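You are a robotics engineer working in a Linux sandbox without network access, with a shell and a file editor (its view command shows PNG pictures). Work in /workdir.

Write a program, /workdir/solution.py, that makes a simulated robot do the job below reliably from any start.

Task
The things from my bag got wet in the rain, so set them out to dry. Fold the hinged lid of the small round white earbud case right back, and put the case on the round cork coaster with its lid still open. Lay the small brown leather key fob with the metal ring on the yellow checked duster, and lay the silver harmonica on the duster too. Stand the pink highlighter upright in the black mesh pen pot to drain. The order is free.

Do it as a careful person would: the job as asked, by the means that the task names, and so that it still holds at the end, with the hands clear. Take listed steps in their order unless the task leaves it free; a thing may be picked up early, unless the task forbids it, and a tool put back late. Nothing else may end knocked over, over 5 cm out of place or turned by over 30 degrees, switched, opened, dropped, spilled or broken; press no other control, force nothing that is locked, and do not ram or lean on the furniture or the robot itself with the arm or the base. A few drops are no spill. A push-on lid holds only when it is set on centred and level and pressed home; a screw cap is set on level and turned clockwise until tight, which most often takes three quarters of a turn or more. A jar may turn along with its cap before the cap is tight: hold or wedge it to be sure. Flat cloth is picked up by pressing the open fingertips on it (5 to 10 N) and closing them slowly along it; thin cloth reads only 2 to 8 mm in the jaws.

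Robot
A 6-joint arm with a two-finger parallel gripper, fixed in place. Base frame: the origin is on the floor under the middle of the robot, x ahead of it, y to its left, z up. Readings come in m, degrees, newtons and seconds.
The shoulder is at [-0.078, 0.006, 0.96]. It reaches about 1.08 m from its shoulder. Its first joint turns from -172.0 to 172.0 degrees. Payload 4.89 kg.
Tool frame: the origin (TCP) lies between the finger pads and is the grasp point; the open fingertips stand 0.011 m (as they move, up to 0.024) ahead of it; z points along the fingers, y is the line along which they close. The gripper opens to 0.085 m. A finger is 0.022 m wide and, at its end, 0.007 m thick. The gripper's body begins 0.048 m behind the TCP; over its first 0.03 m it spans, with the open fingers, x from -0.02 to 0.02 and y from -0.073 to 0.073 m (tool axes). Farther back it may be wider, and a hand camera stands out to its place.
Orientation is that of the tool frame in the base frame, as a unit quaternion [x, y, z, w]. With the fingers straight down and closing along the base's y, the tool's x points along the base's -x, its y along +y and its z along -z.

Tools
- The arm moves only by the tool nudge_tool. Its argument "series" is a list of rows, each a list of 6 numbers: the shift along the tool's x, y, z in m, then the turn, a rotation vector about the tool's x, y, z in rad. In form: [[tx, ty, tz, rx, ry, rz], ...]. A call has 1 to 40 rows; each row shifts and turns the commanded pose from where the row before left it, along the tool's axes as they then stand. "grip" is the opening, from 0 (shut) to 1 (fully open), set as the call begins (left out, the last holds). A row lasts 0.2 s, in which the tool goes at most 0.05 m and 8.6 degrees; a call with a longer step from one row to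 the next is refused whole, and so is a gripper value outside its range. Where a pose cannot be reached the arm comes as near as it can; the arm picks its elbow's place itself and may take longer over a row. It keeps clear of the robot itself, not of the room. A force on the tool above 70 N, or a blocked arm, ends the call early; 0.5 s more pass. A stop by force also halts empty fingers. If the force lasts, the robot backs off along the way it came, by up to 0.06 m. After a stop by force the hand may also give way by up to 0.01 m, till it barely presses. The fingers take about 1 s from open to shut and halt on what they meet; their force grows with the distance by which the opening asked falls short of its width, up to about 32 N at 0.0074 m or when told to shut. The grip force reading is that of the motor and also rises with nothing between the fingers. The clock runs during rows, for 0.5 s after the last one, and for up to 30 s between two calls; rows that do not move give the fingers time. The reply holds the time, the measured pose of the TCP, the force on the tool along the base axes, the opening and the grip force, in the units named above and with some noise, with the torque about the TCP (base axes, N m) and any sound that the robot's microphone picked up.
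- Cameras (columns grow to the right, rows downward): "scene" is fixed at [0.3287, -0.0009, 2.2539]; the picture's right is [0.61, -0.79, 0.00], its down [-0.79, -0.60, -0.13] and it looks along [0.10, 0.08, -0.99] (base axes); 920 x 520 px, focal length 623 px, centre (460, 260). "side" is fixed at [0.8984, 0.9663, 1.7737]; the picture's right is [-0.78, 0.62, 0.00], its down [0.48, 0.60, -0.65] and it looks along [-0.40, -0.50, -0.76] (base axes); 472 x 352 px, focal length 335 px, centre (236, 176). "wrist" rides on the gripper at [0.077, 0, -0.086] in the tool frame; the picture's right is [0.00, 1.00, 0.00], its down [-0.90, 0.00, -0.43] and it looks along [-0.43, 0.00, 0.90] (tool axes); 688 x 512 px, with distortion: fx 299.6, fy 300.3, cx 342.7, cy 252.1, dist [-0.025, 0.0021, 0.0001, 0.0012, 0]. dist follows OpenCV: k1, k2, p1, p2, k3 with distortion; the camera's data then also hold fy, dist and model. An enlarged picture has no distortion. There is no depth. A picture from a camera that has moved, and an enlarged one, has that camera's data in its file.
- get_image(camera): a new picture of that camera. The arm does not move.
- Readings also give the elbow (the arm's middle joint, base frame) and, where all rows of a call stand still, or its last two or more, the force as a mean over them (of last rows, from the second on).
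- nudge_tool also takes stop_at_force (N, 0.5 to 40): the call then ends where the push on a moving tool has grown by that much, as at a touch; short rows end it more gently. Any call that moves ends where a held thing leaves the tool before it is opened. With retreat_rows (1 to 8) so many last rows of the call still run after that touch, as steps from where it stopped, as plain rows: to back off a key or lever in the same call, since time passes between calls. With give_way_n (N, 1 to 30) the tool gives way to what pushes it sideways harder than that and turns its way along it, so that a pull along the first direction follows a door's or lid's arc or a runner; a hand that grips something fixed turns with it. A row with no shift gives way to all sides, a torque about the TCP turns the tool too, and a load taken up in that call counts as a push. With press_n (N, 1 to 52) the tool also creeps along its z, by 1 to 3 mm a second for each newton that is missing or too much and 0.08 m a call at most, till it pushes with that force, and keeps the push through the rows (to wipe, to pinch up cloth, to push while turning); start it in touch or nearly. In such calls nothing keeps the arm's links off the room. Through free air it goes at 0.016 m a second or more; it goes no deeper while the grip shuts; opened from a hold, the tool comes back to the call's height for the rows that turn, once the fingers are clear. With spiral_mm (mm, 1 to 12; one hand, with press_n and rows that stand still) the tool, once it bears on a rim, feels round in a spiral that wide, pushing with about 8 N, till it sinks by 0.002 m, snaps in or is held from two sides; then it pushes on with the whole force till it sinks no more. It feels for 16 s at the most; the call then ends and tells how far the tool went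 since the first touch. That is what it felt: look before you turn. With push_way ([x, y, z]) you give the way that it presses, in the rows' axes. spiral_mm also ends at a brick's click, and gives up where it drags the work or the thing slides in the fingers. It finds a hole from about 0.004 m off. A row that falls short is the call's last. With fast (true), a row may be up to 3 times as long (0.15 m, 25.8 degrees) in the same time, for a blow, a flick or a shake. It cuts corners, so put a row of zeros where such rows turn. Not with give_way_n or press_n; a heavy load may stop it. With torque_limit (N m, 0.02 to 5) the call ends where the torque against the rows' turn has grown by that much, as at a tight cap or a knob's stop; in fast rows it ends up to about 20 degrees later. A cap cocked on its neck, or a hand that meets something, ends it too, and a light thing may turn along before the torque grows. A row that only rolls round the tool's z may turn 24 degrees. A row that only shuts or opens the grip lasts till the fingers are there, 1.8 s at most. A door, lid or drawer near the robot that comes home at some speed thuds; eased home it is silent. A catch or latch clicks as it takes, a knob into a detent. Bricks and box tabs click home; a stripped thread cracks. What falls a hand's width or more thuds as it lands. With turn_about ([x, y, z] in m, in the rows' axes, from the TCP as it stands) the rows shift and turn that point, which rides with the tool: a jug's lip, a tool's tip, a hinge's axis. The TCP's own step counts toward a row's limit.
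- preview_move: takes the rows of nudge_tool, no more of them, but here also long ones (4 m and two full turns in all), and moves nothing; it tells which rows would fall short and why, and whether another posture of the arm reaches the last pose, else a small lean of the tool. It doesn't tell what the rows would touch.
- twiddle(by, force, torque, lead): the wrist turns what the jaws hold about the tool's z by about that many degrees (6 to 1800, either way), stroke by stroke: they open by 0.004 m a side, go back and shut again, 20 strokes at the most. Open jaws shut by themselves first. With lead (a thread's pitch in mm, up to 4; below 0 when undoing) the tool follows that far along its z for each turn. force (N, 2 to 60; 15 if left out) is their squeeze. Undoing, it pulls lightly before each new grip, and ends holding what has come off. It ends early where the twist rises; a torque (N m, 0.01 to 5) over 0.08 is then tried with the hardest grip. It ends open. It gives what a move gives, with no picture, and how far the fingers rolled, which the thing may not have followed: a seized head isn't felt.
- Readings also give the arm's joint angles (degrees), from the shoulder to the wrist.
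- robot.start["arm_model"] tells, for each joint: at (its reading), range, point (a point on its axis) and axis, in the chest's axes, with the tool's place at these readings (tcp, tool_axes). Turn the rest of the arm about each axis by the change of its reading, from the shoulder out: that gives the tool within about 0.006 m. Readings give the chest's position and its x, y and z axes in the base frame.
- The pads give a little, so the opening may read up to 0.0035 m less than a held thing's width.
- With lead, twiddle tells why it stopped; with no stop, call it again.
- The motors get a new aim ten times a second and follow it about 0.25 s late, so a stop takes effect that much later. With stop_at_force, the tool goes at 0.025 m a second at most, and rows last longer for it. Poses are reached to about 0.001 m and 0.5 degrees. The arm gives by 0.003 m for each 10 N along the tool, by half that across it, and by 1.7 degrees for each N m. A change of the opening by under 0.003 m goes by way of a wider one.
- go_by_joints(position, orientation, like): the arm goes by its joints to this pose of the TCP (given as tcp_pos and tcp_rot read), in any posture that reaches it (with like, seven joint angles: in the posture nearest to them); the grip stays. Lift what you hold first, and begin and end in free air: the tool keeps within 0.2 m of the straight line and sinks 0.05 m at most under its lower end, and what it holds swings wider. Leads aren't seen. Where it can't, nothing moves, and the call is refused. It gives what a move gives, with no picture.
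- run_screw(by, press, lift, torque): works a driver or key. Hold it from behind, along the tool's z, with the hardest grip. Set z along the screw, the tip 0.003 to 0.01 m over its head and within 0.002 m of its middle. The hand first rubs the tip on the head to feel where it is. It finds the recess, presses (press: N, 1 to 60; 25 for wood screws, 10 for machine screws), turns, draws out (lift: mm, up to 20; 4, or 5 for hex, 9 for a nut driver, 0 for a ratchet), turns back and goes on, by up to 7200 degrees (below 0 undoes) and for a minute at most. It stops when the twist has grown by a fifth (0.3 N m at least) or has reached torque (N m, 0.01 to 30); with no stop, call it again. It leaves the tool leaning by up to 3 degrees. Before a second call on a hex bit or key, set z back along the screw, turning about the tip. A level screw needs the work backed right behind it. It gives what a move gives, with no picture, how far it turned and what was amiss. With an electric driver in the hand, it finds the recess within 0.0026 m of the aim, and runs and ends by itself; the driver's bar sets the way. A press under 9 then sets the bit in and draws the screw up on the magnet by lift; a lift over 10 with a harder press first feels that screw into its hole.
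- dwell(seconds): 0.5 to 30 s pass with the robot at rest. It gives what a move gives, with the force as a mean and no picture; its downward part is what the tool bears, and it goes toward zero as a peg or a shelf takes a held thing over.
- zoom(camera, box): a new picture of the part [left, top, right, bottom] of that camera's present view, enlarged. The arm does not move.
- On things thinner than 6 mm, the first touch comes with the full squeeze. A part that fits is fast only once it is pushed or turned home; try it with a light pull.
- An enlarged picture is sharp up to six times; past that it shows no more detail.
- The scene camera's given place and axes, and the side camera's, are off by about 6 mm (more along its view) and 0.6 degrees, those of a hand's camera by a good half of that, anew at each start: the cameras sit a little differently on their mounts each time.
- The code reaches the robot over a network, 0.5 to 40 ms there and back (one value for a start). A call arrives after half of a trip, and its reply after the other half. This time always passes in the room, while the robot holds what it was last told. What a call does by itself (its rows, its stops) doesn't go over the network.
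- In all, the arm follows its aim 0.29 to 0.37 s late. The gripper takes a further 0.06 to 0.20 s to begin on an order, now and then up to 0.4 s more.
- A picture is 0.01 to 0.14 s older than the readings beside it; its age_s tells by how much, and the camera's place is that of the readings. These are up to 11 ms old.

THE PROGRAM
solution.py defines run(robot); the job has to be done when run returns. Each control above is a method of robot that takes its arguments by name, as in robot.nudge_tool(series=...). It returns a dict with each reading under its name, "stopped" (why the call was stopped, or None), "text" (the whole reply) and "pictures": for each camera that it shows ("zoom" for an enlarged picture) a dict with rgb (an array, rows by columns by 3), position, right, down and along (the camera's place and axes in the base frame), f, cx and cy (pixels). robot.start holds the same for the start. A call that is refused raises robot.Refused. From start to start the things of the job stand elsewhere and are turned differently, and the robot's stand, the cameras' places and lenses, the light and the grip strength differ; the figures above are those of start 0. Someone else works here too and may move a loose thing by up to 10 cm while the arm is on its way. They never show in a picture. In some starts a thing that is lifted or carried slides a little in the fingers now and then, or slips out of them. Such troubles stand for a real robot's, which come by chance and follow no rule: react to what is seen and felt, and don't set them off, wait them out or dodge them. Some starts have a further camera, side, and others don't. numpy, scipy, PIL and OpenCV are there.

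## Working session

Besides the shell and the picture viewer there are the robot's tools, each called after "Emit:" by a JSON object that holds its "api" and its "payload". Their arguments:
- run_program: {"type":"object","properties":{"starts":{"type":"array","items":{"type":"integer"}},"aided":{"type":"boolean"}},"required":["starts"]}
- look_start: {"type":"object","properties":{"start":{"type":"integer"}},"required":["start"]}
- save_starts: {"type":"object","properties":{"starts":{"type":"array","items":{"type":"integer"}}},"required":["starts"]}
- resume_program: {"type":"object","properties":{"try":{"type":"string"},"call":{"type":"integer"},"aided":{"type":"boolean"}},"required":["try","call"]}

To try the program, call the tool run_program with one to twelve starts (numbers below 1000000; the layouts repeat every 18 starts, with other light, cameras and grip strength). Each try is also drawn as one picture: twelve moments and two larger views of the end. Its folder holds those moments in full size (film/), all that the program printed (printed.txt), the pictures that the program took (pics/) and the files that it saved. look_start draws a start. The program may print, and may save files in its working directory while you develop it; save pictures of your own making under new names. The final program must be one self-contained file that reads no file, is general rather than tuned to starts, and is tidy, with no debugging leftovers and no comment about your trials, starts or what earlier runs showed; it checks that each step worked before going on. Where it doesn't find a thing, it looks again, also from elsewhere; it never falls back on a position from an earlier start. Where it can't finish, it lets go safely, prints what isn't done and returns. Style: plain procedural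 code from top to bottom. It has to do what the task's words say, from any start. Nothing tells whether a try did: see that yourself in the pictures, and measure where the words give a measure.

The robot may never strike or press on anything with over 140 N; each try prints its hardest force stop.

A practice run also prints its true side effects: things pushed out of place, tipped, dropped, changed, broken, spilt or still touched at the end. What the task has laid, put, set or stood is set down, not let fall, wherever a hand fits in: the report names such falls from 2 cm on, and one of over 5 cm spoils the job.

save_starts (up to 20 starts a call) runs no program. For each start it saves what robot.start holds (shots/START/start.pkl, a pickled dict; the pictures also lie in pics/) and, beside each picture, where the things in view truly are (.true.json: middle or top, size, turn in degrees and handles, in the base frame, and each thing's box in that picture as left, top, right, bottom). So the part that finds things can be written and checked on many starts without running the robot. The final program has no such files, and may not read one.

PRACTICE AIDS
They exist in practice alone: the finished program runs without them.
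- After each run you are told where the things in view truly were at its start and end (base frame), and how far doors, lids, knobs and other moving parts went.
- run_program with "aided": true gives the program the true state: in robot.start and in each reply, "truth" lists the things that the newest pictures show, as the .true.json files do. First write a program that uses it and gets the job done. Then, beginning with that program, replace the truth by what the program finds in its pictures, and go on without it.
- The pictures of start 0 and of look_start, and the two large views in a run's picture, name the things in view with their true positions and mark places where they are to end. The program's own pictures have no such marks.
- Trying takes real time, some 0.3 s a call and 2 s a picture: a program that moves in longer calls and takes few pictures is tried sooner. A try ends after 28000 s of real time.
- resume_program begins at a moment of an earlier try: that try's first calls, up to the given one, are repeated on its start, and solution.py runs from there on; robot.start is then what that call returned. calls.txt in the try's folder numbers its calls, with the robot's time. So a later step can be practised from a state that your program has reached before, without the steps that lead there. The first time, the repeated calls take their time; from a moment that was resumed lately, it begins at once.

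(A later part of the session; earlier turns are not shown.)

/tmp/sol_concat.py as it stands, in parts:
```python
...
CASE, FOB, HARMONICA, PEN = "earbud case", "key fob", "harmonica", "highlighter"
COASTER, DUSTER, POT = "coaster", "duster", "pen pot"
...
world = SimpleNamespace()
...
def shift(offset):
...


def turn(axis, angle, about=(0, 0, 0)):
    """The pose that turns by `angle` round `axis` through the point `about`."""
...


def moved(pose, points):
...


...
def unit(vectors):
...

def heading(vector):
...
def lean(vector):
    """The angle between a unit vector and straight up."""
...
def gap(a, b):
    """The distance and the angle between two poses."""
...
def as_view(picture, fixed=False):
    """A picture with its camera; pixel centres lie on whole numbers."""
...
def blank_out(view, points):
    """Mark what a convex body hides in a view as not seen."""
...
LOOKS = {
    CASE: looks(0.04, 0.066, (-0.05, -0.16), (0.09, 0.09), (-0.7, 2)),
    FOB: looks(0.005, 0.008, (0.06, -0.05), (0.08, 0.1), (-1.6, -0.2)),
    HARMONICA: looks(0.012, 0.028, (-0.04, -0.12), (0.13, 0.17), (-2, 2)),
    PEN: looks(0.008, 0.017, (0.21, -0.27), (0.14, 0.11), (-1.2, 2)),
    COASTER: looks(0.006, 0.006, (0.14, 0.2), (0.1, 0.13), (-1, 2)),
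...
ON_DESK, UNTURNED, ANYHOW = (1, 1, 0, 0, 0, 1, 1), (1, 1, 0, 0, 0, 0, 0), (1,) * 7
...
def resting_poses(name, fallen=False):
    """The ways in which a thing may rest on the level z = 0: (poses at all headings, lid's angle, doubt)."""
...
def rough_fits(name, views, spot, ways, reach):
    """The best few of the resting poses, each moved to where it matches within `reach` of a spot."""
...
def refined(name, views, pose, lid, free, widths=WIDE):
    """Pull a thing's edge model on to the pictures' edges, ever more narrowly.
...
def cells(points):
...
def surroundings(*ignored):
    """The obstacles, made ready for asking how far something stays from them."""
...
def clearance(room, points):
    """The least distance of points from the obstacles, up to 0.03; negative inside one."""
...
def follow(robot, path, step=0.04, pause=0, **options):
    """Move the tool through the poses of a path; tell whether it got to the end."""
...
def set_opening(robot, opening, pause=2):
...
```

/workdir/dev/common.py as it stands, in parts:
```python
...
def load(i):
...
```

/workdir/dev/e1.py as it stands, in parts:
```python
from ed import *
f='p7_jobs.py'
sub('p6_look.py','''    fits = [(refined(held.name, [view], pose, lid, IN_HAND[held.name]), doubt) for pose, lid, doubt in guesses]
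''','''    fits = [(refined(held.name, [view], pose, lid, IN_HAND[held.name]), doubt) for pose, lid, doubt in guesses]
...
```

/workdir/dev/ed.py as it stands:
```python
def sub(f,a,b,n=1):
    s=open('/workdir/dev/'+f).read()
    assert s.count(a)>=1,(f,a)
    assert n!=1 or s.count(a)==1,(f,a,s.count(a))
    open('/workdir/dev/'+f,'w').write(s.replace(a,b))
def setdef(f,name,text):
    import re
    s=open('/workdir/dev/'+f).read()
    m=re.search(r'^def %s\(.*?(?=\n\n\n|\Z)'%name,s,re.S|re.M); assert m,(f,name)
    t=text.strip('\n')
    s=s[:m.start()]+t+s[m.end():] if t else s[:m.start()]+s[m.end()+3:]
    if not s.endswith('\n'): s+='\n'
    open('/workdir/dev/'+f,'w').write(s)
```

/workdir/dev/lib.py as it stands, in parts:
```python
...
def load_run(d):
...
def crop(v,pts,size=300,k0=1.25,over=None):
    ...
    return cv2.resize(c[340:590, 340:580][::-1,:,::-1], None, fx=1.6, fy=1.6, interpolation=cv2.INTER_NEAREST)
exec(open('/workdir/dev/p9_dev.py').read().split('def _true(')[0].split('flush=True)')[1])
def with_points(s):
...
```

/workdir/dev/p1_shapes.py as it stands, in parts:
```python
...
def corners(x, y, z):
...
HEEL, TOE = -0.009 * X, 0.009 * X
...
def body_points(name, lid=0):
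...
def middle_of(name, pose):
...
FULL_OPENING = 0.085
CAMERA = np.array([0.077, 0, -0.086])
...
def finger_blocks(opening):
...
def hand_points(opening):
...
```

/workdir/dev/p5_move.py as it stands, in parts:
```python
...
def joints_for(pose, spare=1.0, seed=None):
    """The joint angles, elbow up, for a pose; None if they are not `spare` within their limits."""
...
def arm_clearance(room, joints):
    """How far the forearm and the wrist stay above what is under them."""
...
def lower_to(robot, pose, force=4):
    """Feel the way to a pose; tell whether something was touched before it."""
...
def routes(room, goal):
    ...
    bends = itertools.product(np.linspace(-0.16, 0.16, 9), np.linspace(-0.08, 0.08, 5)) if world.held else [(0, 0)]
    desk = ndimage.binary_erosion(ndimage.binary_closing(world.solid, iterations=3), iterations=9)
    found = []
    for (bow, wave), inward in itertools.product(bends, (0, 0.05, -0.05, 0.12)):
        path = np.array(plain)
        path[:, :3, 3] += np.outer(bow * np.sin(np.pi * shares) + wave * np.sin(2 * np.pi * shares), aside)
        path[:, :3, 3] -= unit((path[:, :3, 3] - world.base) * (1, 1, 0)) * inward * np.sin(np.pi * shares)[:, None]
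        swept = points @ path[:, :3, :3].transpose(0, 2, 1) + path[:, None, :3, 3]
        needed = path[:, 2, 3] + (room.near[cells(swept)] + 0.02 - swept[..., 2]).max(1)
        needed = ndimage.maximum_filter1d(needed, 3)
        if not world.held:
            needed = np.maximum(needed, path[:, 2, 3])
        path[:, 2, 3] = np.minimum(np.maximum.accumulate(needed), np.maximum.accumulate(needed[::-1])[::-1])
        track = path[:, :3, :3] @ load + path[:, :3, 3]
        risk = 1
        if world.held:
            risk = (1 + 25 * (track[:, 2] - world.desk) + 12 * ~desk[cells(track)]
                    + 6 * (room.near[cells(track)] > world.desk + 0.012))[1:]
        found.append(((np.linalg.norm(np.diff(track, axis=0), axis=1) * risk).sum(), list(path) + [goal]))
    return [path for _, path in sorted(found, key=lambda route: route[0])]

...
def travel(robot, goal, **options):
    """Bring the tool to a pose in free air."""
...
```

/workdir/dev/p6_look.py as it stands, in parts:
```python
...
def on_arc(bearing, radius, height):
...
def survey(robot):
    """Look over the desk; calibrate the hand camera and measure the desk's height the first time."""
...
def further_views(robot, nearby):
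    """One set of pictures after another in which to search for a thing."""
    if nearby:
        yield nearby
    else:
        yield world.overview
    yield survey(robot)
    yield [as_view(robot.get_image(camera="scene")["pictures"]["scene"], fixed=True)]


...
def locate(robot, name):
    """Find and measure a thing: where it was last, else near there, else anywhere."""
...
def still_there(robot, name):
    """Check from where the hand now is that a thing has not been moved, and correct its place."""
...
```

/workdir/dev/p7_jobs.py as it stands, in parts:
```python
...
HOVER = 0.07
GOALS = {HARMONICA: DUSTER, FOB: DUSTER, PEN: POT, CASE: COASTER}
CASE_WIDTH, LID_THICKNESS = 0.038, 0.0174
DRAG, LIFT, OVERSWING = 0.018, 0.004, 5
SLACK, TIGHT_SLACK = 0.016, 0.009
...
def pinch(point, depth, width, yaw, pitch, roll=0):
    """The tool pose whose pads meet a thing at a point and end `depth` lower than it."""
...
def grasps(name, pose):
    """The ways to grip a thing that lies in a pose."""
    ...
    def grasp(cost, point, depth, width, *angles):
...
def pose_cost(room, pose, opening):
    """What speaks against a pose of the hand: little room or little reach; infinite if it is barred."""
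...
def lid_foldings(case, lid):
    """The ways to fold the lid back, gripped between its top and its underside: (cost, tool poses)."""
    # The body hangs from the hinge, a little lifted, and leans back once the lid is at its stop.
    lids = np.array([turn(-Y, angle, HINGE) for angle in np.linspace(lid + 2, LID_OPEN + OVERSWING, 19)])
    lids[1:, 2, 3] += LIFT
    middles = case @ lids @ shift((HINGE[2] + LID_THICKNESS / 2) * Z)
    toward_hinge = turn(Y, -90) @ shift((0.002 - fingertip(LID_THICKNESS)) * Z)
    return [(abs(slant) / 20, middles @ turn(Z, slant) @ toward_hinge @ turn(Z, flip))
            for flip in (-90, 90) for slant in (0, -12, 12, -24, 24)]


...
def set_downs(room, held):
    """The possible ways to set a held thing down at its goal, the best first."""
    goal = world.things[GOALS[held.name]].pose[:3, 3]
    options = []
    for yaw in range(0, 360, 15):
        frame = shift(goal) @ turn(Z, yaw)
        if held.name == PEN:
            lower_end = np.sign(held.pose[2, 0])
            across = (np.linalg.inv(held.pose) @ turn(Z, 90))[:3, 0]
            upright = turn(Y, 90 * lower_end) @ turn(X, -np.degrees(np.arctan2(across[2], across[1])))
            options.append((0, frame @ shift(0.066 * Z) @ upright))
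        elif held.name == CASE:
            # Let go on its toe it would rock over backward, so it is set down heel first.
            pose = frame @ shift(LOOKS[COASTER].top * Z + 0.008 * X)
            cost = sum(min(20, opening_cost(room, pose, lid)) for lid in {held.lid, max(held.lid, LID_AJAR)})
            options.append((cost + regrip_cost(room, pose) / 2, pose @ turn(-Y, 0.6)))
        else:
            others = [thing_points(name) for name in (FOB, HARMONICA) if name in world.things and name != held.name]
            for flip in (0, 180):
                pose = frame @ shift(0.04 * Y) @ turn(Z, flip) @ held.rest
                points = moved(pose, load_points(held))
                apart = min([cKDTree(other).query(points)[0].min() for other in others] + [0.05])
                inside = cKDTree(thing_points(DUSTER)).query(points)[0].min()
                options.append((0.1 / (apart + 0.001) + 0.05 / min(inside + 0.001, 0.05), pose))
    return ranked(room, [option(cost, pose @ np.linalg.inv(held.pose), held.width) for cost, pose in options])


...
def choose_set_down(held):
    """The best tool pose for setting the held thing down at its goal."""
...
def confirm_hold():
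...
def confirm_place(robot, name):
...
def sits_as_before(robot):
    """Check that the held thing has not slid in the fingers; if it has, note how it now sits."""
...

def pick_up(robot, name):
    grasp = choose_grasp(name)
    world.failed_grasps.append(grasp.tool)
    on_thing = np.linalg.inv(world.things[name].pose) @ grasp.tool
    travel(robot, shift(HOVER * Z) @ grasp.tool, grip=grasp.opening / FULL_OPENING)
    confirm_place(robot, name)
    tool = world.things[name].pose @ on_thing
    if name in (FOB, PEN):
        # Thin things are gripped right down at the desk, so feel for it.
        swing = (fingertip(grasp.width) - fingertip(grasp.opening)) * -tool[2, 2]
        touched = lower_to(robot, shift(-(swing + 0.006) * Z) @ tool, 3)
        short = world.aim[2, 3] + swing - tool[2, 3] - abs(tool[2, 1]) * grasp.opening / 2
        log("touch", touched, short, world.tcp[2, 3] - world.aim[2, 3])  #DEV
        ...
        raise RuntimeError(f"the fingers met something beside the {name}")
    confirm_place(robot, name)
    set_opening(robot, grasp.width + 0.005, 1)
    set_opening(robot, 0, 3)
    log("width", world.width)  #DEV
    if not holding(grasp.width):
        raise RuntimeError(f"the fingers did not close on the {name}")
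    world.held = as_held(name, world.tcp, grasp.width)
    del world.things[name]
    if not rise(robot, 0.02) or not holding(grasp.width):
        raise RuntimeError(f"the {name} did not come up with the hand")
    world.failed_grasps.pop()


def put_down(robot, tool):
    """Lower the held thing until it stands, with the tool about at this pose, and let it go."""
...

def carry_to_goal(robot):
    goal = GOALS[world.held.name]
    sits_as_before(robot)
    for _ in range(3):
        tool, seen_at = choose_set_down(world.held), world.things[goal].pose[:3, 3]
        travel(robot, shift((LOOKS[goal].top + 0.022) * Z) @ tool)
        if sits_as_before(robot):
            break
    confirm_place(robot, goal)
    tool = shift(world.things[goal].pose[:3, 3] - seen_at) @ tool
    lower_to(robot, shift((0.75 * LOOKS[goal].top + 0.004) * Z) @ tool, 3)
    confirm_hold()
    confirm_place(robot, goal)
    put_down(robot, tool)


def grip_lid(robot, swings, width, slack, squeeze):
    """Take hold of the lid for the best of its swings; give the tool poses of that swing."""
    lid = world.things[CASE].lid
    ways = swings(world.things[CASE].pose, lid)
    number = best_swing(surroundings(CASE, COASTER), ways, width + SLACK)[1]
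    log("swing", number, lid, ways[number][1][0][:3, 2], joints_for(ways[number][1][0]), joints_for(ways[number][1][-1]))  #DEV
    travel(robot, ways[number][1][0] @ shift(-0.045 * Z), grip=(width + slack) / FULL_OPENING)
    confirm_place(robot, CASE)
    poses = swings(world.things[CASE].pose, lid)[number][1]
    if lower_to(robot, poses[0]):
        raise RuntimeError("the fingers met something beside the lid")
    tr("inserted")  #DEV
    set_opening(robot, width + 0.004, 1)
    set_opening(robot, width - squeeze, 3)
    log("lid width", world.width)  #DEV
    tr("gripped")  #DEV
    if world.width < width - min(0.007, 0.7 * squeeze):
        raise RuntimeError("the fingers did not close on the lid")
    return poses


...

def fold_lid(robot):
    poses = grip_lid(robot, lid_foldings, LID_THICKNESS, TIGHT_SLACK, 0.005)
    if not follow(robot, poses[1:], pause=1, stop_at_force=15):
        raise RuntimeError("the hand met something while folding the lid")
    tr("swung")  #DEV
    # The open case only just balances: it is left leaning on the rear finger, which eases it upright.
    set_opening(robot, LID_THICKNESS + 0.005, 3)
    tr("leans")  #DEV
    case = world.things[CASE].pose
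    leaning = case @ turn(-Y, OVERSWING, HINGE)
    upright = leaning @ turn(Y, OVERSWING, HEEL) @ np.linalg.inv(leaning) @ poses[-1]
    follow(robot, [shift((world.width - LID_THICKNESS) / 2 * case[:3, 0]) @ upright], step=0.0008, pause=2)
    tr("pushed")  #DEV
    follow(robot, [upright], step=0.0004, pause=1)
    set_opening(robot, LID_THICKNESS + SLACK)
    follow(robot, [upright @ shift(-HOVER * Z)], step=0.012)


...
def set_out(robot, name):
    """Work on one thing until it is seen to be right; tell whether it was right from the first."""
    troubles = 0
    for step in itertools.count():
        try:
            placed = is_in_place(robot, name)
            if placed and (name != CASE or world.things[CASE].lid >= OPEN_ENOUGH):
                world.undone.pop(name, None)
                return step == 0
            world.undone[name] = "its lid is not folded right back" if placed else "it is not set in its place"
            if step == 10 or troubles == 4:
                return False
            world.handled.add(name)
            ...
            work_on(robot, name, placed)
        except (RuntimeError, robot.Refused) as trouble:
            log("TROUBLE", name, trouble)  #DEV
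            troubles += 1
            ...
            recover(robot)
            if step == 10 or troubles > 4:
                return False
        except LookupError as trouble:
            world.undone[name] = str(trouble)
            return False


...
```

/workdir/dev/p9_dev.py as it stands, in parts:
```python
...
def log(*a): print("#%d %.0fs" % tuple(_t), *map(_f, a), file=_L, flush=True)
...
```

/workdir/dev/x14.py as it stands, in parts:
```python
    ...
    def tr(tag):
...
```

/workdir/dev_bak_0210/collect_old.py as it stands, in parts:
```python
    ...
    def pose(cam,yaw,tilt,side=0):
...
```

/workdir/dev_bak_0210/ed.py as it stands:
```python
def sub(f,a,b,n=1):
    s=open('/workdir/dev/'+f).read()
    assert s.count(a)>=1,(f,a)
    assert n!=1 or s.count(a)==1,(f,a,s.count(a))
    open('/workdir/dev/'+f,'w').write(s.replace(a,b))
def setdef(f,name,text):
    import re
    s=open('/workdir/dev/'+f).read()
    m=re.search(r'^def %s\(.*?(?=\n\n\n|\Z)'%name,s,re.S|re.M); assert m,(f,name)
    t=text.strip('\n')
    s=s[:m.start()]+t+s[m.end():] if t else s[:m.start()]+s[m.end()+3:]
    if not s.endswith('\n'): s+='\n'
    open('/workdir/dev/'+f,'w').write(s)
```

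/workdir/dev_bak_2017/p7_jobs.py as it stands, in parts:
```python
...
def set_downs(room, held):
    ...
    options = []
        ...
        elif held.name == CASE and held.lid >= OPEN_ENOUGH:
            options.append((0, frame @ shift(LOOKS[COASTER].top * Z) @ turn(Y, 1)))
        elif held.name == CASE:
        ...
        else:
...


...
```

```bash
cd /workdir/runs; d=$(ls -d 039*); cat $d/log.txt | grep -v "lid width\|s True\| swing " | sed 's/fit earbud.*around/fit/; s/ True$//; s/^#[0-9]* [0-9]*s //'
```

```text
X NOW t 0 [0.449, 0.402, 0.77] -90 l 29.8 w 0.0537
X noise [-0.1187,-1.6179,-0.7686]
LIFT 0.004
X inserted t 0 [0.449, 0.402, 0.77] -90 l 29.8 w 0.0533
X gripped t 0 [0.449, 0.404, 0.77] -90 l 28.4 w 0.0376
X raised t 4 [0.449, 0.403, 0.77] -90 l 43.1 w 0.0376
X RAISED t 0 [0.448, 0.403, 0.77] -90 l 43.1 w 0.0535
X noise [0.2699,-1.1811,-0.1961]
0.9146
X inserted t 0 [0.448, 0.403, 0.77] -90 l 43.1 w 0.0265
X gripped t 4 [0.445, 0.403, 0.77] -90 l 39 w 0.0174
X swung t 5 [0.446, 0.405, 0.775] -89 l 105 w 0.0174
X leans t 2 [0.449, 0.405, 0.77] -89 l 105 w 0.0216
MOVED earbud case [0.449, 0.405, 0.77] -89 [0.443, 0.405, 0.77] -89 1 last seen 26 tcp [0.4893,0.4053,0.8232]
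X pushed t 1 [0.443, 0.405, 0.77] -89 l 104.9 w 0.0216
X RESULT t 0 [0.443, 0.405, 0.77] -89 l 104.9 w 0.0328
X NOW t 0 [0.447, 0.402, 0.77] -89 l 54.2 w 0.0536
X noise [0.1495,1.3196,-0.2093]
LIFT 0.006
0.9124
X inserted t 0 [0.447, 0.402, 0.77] -89 l 54.2 w 0.0266
X gripped t 1 [0.446, 0.402, 0.77] -90 l 54.1 w 0.0178
MOVED earbud case [0.446, 0.402, 0.77] -90 [0.446, 0.405, 0.779] -90 5 last seen 49 tcp [0.45,0.3995,0.8214]
X swung t 5 [0.446, 0.405, 0.779] -90 l 105 w 0.0178
MOVED earbud case [0.446, 0.405, 0.779] -90 [0.45, 0.406, 0.77] -93 1 last seen 51 tcp [0.4882,0.4007,0.8254]
X leans t 1 [0.45, 0.406, 0.77] -93 l 104.4 w 0.022
MOVED earbud case [0.45, 0.406, 0.77] -93 [0.444, 0.406, 0.77] -93 0 last seen 53 tcp [0.4883,0.4007,0.8254]
X pushed t 0 [0.444, 0.406, 0.77] -93 l 104.4 w 0.022
X RESULT t 0 [0.444, 0.406, 0.77] -93 l 104.4 w 0.0333
X NOW t 0 [0.445, 0.406, 0.77] -93 l 45.4 w 0.0537
X noise [-0.7931,-0.2189,-0.4819]
LIFT 0.008
0.9021
X inserted t 0 [0.445, 0.406, 0.77] -93 l 45.4 w 0.0266
X gripped t 1 [0.445, 0.406, 0.77] -94 l 47.3 w 0.0177
MOVED earbud case [0.445, 0.406, 0.77] -94 [0.445, 0.407, 0.78] -95 4 last seen 76 tcp [0.4444,0.4065,0.8197]
X swung t 4 [0.445, 0.407, 0.78] -95 l 105 w 0.0177
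MOVED earbud case [0.445, 0.407, 0.78] -95 [0.448, 0.408, 0.77] -95 0 last seen 78 tcp [0.4868,0.4028,0.8268]
X leans t 0 [0.448, 0.408, 0.77] -95 l 105 w 0.0221
X pushed t 0 [0.443, 0.409, 0.77] -96 l 104.9 w 0.0221
X RESULT t 0 [0.443, 0.409, 0.77] -96 l 104.9 w 0.0331
X NOW t 0 [0.444, 0.408, 0.77] -96 l 49.4 w 0.0541
X noise [-1.6736,1.4842,0.0618]
LIFT 0.003
0.8991
X inserted t 0 [0.444, 0.408, 0.77] -96 l 49.4 w 0.0268
X gripped t 1 [0.444, 0.408, 0.77] -96 l 49.9 w 0.0177
MOVED earbud case [0.444, 0.408, 0.77] -96 [0.444, 0.407, 0.776] -96 6 last seen 103 tcp [0.4444,0.407,0.8199]
X swung t 6 [0.444, 0.407, 0.776] -96 l 105 w 0.0177
MOVED earbud case [0.444, 0.407, 0.776] -96 [0.447, 0.407, 0.77] -96 2 last seen 105 tcp [0.4863,0.4008,0.8225]
X leans t 2 [0.447, 0.407, 0.77] -96 l 105 w 0.0218
X pushed t 0 [0.443, 0.407, 0.77] -96 l 104.9 w 0.0218
X RESULT t 0 [0.443, 0.407, 0.77] -96 l 105 w 0.0337
X NOW t 0 [0.443, 0.406, 0.77] -96 l 50.6 w 0.0539
X noise [-0.0283,-0.0436,0.5465]
LIFT 0.005
0.8944
X inserted t 0 [0.443, 0.406, 0.77] -96 l 50.6 w 0.027
X gripped t 2 [0.442, 0.407, 0.77] -98 l 51.6 w 0.0177
MOVED earbud case [0.442, 0.407, 0.77] -98 [0.442, 0.406, 0.777] -98 5 last seen 130 tcp [0.4443,0.4067,0.8213]
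X swung t 5 [0.442, 0.406, 0.777] -98 l 105 w 0.0177
MOVED earbud case [0.442, 0.406, 0.777] -98 [0.444, 0.406, 0.77] -98 1 last seen 132 tcp [0.4838,0.4003,0.8242]
X leans t 1 [0.444, 0.406, 0.77] -98 l 105 w 0.0219
MOVED earbud case [0.444, 0.406, 0.77] -98 [0.438, 0.407, 0.77] -99 1 last seen 134 tcp [0.4836,0.4003,0.8241]
X pushed t 1 [0.438, 0.407, 0.77] -99 l 104.9 w 0.0219
X RESULT t 0 [0.439, 0.407, 0.77] -99 l 104.9 w 0.0332
X NOW t 0 [0.44, 0.407, 0.77] -99 l 52.3 w 0.0539
X noise [1.6461,-1.0932,0.7804]
LIFT 0.002
0.8962
X inserted t 0 [0.44, 0.407, 0.77] -99 l 52.3 w 0.0268
X gripped t 6 [0.436, 0.407, 0.77] -97 l 48.4 w 0.0175
X swung t 5 [0.435, 0.408, 0.774] -97 l 105 w 0.0175
X leans t 8 [0.435, 0.408, 0.771] -96 l 105 w 0.0221
X pushed t 3 [0.433, 0.409, 0.77] -96 l 105 w 0.0221
MOVED earbud case [0.436, 0.409, 0.771] -96 [0.448, 0.41, 0.772] -93 49 last seen 165 tcp [0.4738,0.4048,0.824]
X RESULT t 49 [0.448, 0.41, 0.772] -93 l 104.1 w 0.0335
cpu 13.51 undone {} {'harmonica': ([0.445, 0.266, 0.761], 0), 'key fob': ([0.458, 0.199, 0.754], 1), 'highlighter': ([0.681, 0.511, 0.815], 90), 'earbud case': ([0.448, 0.41, 0.772], 49)}
```

```bash
cd /workdir/dev && cat > /tmp/e.py <<'E'
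from ed import *
sub('p7_jobs.py','lids[1:, 2, 3] += LIFT','lids[1:, 2, 3] += 0.003')
sub('p7_jobs.py','DRAG, LIFT, OVERSWING = 0.018, 0.004, 5','DRAG, OVERSWING = 0.018, 5')
setdef('p7_jobs.py','fold_lid','''def fold_lid(robot):
    poses = grip_lid(robot, lid_foldings, LID_THICKNESS, TIGHT_SLACK, 0.005)
    if not follow(robot, poses[1:], pause=1, stop_at_force=15):
        raise RuntimeError("the hand met something while folding the lid")
    tr("swung")  #DEV
    # The open case only just balances: it is left leaning on the rear finger, which eases it upright.
    set_opening(robot, LID_THICKNESS + 0.005, 3)
    tr("leans")  #DEV
    case = world.things[CASE].pose
    upright = shift(0.004 * case[:3, 0]) @ turn(case[:3, 1], OVERSWING, moved(case, HEEL)) @ poses[-1]
    follow(robot, [shift(0.002 * case[:3, 0]) @ upright], step=0.0008, pause=2)
    tr("pushed")  #DEV
    follow(robot, [upright], step=0.0004, pause=1)
    set_opening(robot, LID_THICKNESS + SLACK)
    follow(robot, [upright @ shift(-HOVER * Z)], step=0.012)
''')
sub('p7_jobs.py','shift(LOOKS[COASTER].top * Z + 0.008 * X)','shift(LOOKS[COASTER].top * Z)')
E
python3 - < /tmp/e.py; python3 sheet.py 033_start76 0 1900 low 260
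```

```text
43
```

View /tmp/s.png

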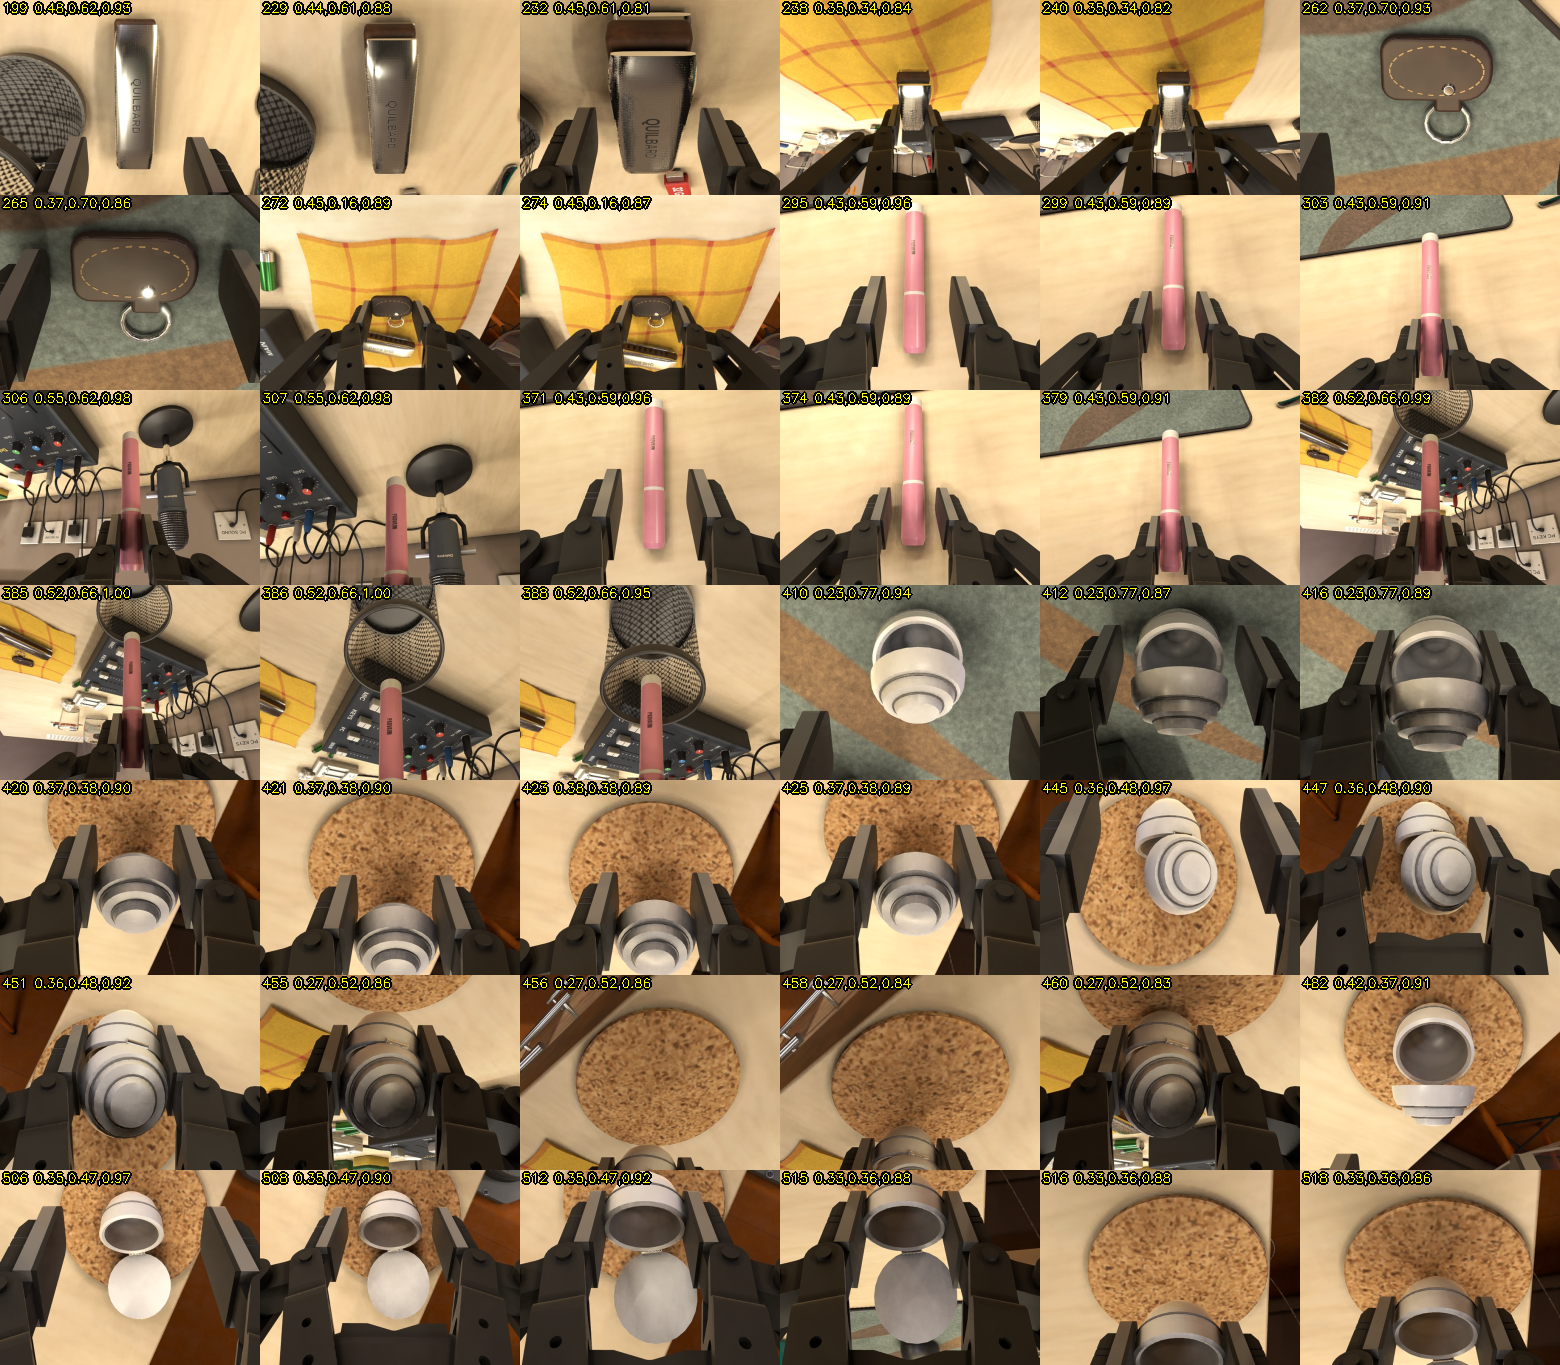

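```bash
cd /workdir/dev && cat p2_pics.py | sed -n 1,115p; python3 sheet.py 033_start76 195 345 all 200; python3 - <<'E'
import glob,os
print([os.path.basename(f)[:5] for f in sorted(glob.glob('/workdir/runs/033_start76/pics/[23]*.png'))])
E
```

```text
# ---------------------------------------------------------------- pictures

def as_view(picture, fixed=False):
    """A picture with its camera; pixel centres lie on whole numbers."""
    lens = np.array([[picture["f"], 0, picture["cx"] - 0.5],
                     [0, picture.get("fy", picture["f"]), picture["cy"] - 0.5], [0, 0, 1]])
    return SimpleNamespace(
        rgb=np.ascontiguousarray(picture["rgb"], np.uint8), lens=lens, fixed=fixed,
        dist=np.array(picture.get("dist", np.zeros(5)), float), eye=np.array(picture["position"], float),
        axes=np.c_[picture["right"], picture["down"], picture["along"]],
        clear=np.ones(picture["rgb"].shape[:2], np.uint8))


def remount(view, mount):
    """Correct a view for the way the camera really sits on the hand."""
    view.eye = view.eye + view.axes @ mount[:3]
    view.axes = view.axes @ cv2.Rodrigues(mount[3:])[0]


def pixels(view, points):
    seen = (points - view.eye) @ view.axes
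    depth = np.maximum(seen[..., 2], 1e-3)
    x, y = np.clip(seen[..., 0] / depth, -3, 3), np.clip(seen[..., 1] / depth, -3, 3)
    k1, k2, p1, p2, k3 = view.dist
    r2 = x * x + y * y
    gain = 1 + r2 * (k1 + r2 * (k2 + r2 * k3))
    x, y = (x * gain + 2 * p1 * x * y + p2 * (r2 + 2 * x * x),
            y * gain + 2 * p2 * x * y + p1 * (r2 + 2 * y * y))
    return np.float32(np.stack([x, y], -1) * view.lens.diagonal()[:2] + view.lens[:2, 2])


def rays(view, spots):
    """The directions, in the camera's axes, in which pixels look."""
    flat = cv2.undistortPoints(np.float64(spots).reshape(-1, 1, 2), view.lens, view.dist).reshape(-1, 2)
    return unit(np.c_[flat, np.ones(len(flat))])


def sample(view, grid):
    """The colours that a view shows at a grid of points, and where it does show them."""
    spots = pixels(view, grid)
    return (cv2.remap(view.rgb, spots, None, cv2.INTER_LINEAR, borderMode=cv2.BORDER_REPLICATE),
            cv2.remap(view.clear, spots, None, cv2.INTER_NEAREST) > 0)


def level_grid(centre, count, step):
    run = (np.arange(count) - count // 2) * step
    return centre + run[None, :, None] * X + run[:, None, None] * Y


def edge_field(rgb, blur, soft):
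    """Edges as complex numbers: strength from 0 to 1, at twice the gradient's angle."""
    smooth = cv2.GaussianBlur(np.log(np.float32(rgb) + 40), (0, 0), blur)
    slope = (cv2.Sobel(smooth, -1, 1, 0) + 1j * cv2.Sobel(smooth, -1, 0, 1)) / 8
    field = (slope ** 2).mean(2)
    size = np.sqrt(np.abs(field))
    return np.complex64(field / ((size + 1e-6) * np.hypot(cv2.dilate(size, np.ones((3, 3))), soft)))


def blurred(field, sigma):
    return cv2.GaussianBlur(field.real, (0, 0), sigma) + 1j * cv2.GaussianBlur(field.imag, (0, 0), sigma)


def blank_out(view, points):
    """Mark what a convex body hides in a view as not seen."""
    spots = pixels(view, points)
    cv2.fillConvexPoly(view.clear, cv2.convexHull(np.int32(spots)), 0)


def shades(rgb):
    """The logarithms of red over green, of green over blue, and of green."""
    red, green, blue = np.moveaxis(np.log(np.float32(rgb) + 8), -1, 0)
    return np.stack([red - green, green - blue, green], -1)


def wood_shades(views):
    """The shade of the bare desk, against which all colours are judged.

    Bright colours wash out, so there is one for each level of green.
    """
    rgb = np.vstack([view.rgb[::4, ::4].reshape(-1, 3) for view in views])
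    light = rgb[rgb[:, 1] >= min(175, np.percentile(rgb[:, 1], 75))]
    bands = np.array([np.median(band, 0) for band in np.array_split(light[light[:, 1].argsort()], 10)])
    tints = [np.interp(np.arange(256), bands[:, 1], tint) for tint in shades(bands).T[:2]]
    return np.float32(np.c_[tints[0], tints[1], np.full(256, np.median(shades(light)[:, 2]))])


def against_wood(rgb, wood):
    return shades(rgb) - wood[rgb[..., 1]]


def looks(level, top, tint, spread, lightness):
    return SimpleNamespace(level=level, top=top, tint=tint, spread=spread, lightness=lightness)


# The height at which a thing's outline lies, its full height, and its shades less those of the desk.
LOOKS = {
    CASE: looks(0.04, 0.066, (-0.05, -0.16), (0.09, 0.09), (-0.7, 2)),
    FOB: looks(0.005, 0.008, (0.06, -0.05), (0.08, 0.1), (-1.6, -0.2)),
    HARMONICA: looks(0.012, 0.028, (-0.04, -0.12), (0.13, 0.17), (-2, 2)),
    PEN: looks(0.008, 0.017, (0.21, -0.27), (0.14, 0.11), (-1.2, 2)),
    COASTER: looks(0.006, 0.006, (0.14, 0.2), (0.1, 0.13), (-1, 2)),
    POT: looks(0.096, 0.099, (-0.04, -0.13), (0.1, 0.15), (-3, -0.2)),
    DUSTER: looks(0.002, 0.004, (0.09, 0.62), (0.2, 0.28), (-1, 2)),
}


def likeness(name, rgb, wood):
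    """How well each pixel has a thing's colour, and not that of the bare desk, from 0 to 1."""
    look, shade = LOOKS[name], against_wood(rgb, wood)
    off = (shade[..., :2] - np.float32(look.tint)) ** 2 @ np.float32(look.spread) ** -2
    off_desk = shade ** 2 @ np.float32([0.06, 0.1, 0.3]) ** -2
    lit = (look.lightness[0] < shade[..., 2]) & (shade[..., 2] < look.lightness[1])
    return lit / (1 + off ** 2) * (1 - 1 / (1 + off_desk ** 2))


48
['200_z', '208_w', '211_w', '214_w', '217_w', '218_z', '222_w', '223_z', '226_w', '227_z', '230_z', '233_z', '239_w', '241_w', '250_w', '251_z', '254_w', '255_z', '258_w', '259_z', '263_z', '266_z', '273_w', '275_w', '284_w', '285_z', '288_w', '289_z', '292_w', '293_z', '296_z', '300_z', '304_z', '307_z', '308_z', '322_w', '323_z', '326_w', '327_z', '330_w', '331_z', '335_w', '336_z', '339_w', '340_z', '343_w', '344_z', '347_w', '348_z', '351_w', '352_z', '355_w', '356_z', '360_w', '361_z', '364_w', '365_z', '368_w', '369_z', '372_z', '375_z', '380_z', '383_z', '386_z', '387_z', '389_z', '398_w', '399_z']
```

```bash
cd /workdir/dev && cat >> lib.py <<'E'
def pic(run,n,width=.085):
    import json
    f=glob.glob(f'/workdir/runs/{run}/pics/{n:03d}_[wz]*.png')[0]; j=json.load(open(f[:-4]+'.json')); j['rgb']=cv2.imread(f)[...,::-1]
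    v=as_view(j)
    if 'wrist' in f:
        Rc=unit(np.array([[0,1,0],[-.9,0,-.43],[-.43,0,.9]])).T; T=np.eye(4); T[:3,:3]=v.axes@Rc.T; T[:3,3]=v.eye-T[:3,:3]@CAMERA; v.tcp=T
        for piece in finger_blocks(width) + [corners(0.038, 0.04, 0.001) - 0.066 * Z]: blank_out(v, moved(T, piece))
    return v
def tr(*a): pass
E
python3 - <<'E'
from lib import *
load_run('032_start50'); R='033_start76'; world.things={}
ims=[]
for g in ([200],[208],[211],[214],[217,222,226],[230],[284,288,292],[322,326,330],[335,339,343],[360,364,368],[398]):
    vs=[pic(R,n) for n in g]; spot=np.array([.6,.56,.75])
    fs=[refined(POT,vs,p,0,ON_DESK) for p,_,_ in rough_fits(POT,vs,spot,resting_poses(POT),.07)]
    f=max(fs,key=lambda f:f.score); print(g,f.pose[:3,3],f.score)
    ims.append(crop(vs[0],moved(f.pose,body_points(POT)),260,2.2,moved(f.pose,body_points(POT))))
cv2.imwrite('/tmp/s.png',np.vstack([np.hstack(ims[:5]),np.hstack(ims[5:10])])[...,::-1])
E
```

```text
[200] [0.5792 0.5633 0.75  ] 0.5075950251518098
[208] [0.5772 0.539  0.75  ] 0.6573535886153629
[211] [0.582  0.5417 0.75  ] 0.6823938026998224
[214] [0.5753 0.547  0.75  ] 0.0
[217, 222, 226] [0.579  0.5385 0.75  ] 0.702954988980764
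[230] [0.5825 0.5468 0.75  ] 0.6971436293852602
[284, 288, 292] [0.5781 0.5394 0.75  ] 0.6709914851706251
[322, 326, 330] [0.5802 0.5389 0.75  ] 0.6837381312294398
[335, 339, 343] [0.5794 0.5385 0.75  ] 0.6834238797258785
[360, 364, 368] [0.5788 0.5379 0.75  ] 0.7043269449617157
[398] [0.5763 0.5373 0.75  ] 0.700559504253963
```

View /tmp/s.png

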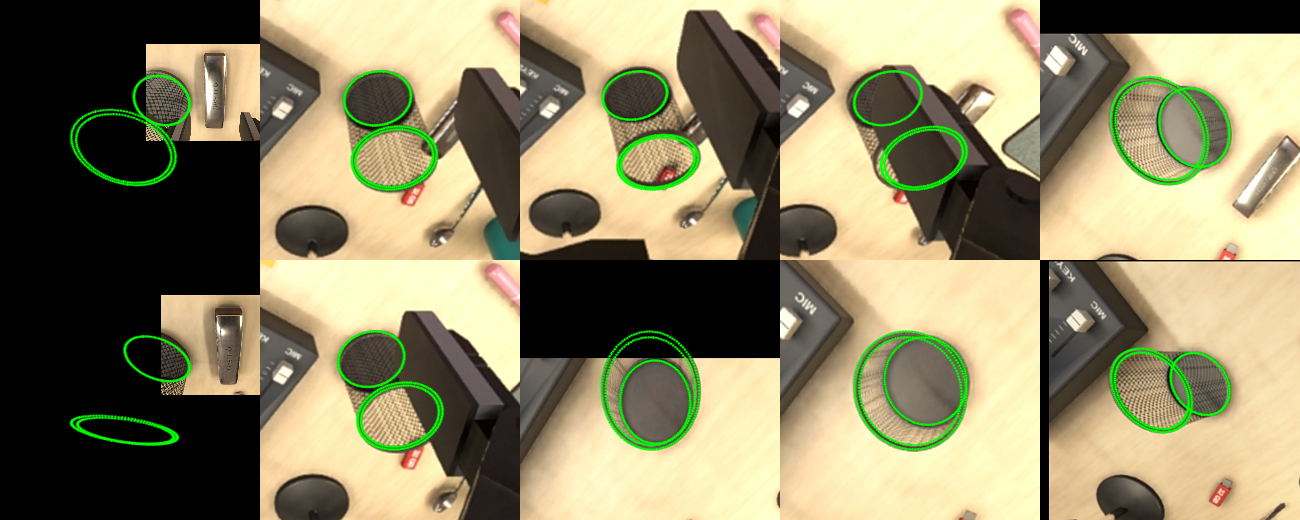

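```bash
cd /workdir/dev && cat > /tmp/e.py <<'E'
from ed import *
sub('p5_move.py','''        needed = path[:, 2, 3] + (room.near[cells(swept)] + 0.02 - swept[..., 2]).max(1)
''','''        floor = np.maximum(room.near[cells(swept)] + 0.02, swept[[0, -1], :, 2].min())
        needed = path[:, 2, 3] + (floor - swept[..., 2]).max(1)
''')
sub('p6_look.py','''    yield survey(robot)
''','''    if not world.held:
        yield survey(robot)
''')
sub('p7_jobs.py','''def pick_up(robot, name):''','''def approach(robot, pose, opening):
    """Bring the empty hand over its work, and make sure that the tall pot has not been put in its way."""
    travel(robot, pose, grip=opening / FULL_OPENING)
    pot = world.things.get(POT)
    if pot and np.linalg.norm((pot.pose - pose)[:2, 3]) < 0.24 and not still_there(robot, POT):
        world.measured.discard(POT)
        locate(robot, POT)
        if gap(pot.pose, world.things[POT].pose)[0] > 0.006:
            raise RuntimeError(f"the {POT} has been moved")
        travel(robot, pose, grip=opening / FULL_OPENING)


def half_shut_lid(robot):
    """Roll the gripped, lying case against its lid, if the hand has room: it then stands up more surely."""
    case = world.tcp @ world.held.pose
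    rolled = turn(-case[:3, 1], (world.held.lid - 52) / 2.5, middle_of(CASE, case)) @ world.aim
    if np.isfinite(pose_cost(surroundings(COASTER), rolled, CASE_WIDTH)):
        upright = world.aim
        follow(robot, [rolled], pause=1, stop_at_force=8)
        follow(robot, [upright])
        world.held.lid = 72


def pick_up(robot, name):''')
sub('p7_jobs.py','travel(robot, shift(HOVER * Z) @ grasp.tool, grip=grasp.opening / FULL_OPENING)','approach(robot, shift(HOVER * Z) @ grasp.tool, grasp.opening)')
sub('p7_jobs.py','travel(robot, ways[number][1][0] @ shift(-0.045 * Z), grip=(width + slack) / FULL_OPENING)','approach(robot, ways[number][1][0] @ shift(-0.045 * Z), width + slack)')
sub('p7_jobs.py','''    del world.things[name]
''','''    del world.things[name]
    if world.held.lid > 72 and lean(world.held.origin[:3, 2]) > 20:
        half_shut_lid(robot)
''')
setdef('p7_jobs.py','carry_to_goal','''def carry_to_goal(robot):
    goal = GOALS[world.held.name]
    sits_as_before(robot)
    for _ in range(4):
        tool, seen_at = choose_set_down(world.held), world.things[goal].pose[:3, 3]
        travel(robot, shift((LOOKS[goal].top + 0.022) * Z) @ tool)
        if sits_as_before(robot):
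            if still_there(robot, goal):
                break
            if goal != POT:
                raise RuntimeError(f"the {goal} is no longer where it was seen")
            # The pot may now stand in the way back, so it is looked for with the load in the hand.
            world.measured.discard(POT)
            locate(robot, POT)
    else:
        raise RuntimeError(f"the {world.held.name} could not be brought over the {goal}")
    tool = shift(world.things[goal].pose[:3, 3] - seen_at) @ tool
    lower_to(robot, shift((0.75 * LOOKS[goal].top + 0.004) * Z) @ tool, 3)
    confirm_hold()
    confirm_place(robot, goal)
    put_down(robot, tool)
''')
sub('p7_jobs.py','''        except (RuntimeError, robot.Refused) as trouble:''','''        except (RuntimeError, LookupError, robot.Refused) as trouble:''')
sub('p7_jobs.py','''            if step == 10 or troubles > 4:
                return False
        except LookupError as trouble:
            world.undone[name] = str(trouble)
            return False
''','''            if step == 10 or troubles > 4 or isinstance(trouble, LookupError):
                return False
''')
sub('p7_jobs.py','log("TROUBLE", name, trouble)','log("TROUBLE", name, repr(trouble))')
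sub('p9_dev.py','> 2500','> 1300')
E
python3 - < /tmp/e.py; python3 sheet.py 033_start75 233 320 all 320; python3 - <<'E'
from lib import *
D=load_run('032_start60'); f=world.things[FOB]; print(f.pose, world.base, np.linalg.norm((f.pose[:3,3]-world.base)[:2]), heading(f.pose[:3,3]-world.base), heading(f.pose[:3,0]))
b=heading(f.pose[:3,3]-world.base)
for p in (0,24,42,50,58,65):
    out=[]
    for spare in (1,.3,0):
        r=[r for r in np.arange(.85,1.2,.005) if joints_for(pinch(on_arc(b,r,.004),.003,.046,b,p),spare) is not None]
        out.append(max(r+[0]))
    print(p,np.round(out,3))
room=surroundings(FOB); n=[0,0,0]
for g in grasps(FOB,f.pose):
    j=joints_for(g.tool); j0=joints_for(g.tool,0.1); c=clearance(room,moved(g.tool,hand_points(g.width+.009)))
    if j0 is not None: print(round(g.cost,1),g.tool[:3,2].round(2),j is not None,round(c,3),round(arm_clearance(room,j0),3)) if n[0]<25 else 0; n[0]+=1
print(n)
E
```

```text
30
[[ 0.8149  0.5796  0.      0.4917]
 [-0.5796  0.8149  0.      0.9967]
 [ 0.      0.      1.      0.7543]
 [ 0.      0.      0.      1.    ]] [0.0599 0.0001 0.9599] 1.0861804226070284 66.57352333235998 -35.4235240558746
0 [0.    0.875 0.92 ]
24 [0.    0.9   1.015]
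42 [0.   0.   0.99]
50 [0.    0.    0.905]
58 [0 0 0]
65 [0 0 0]
[0, 0, 0]
```

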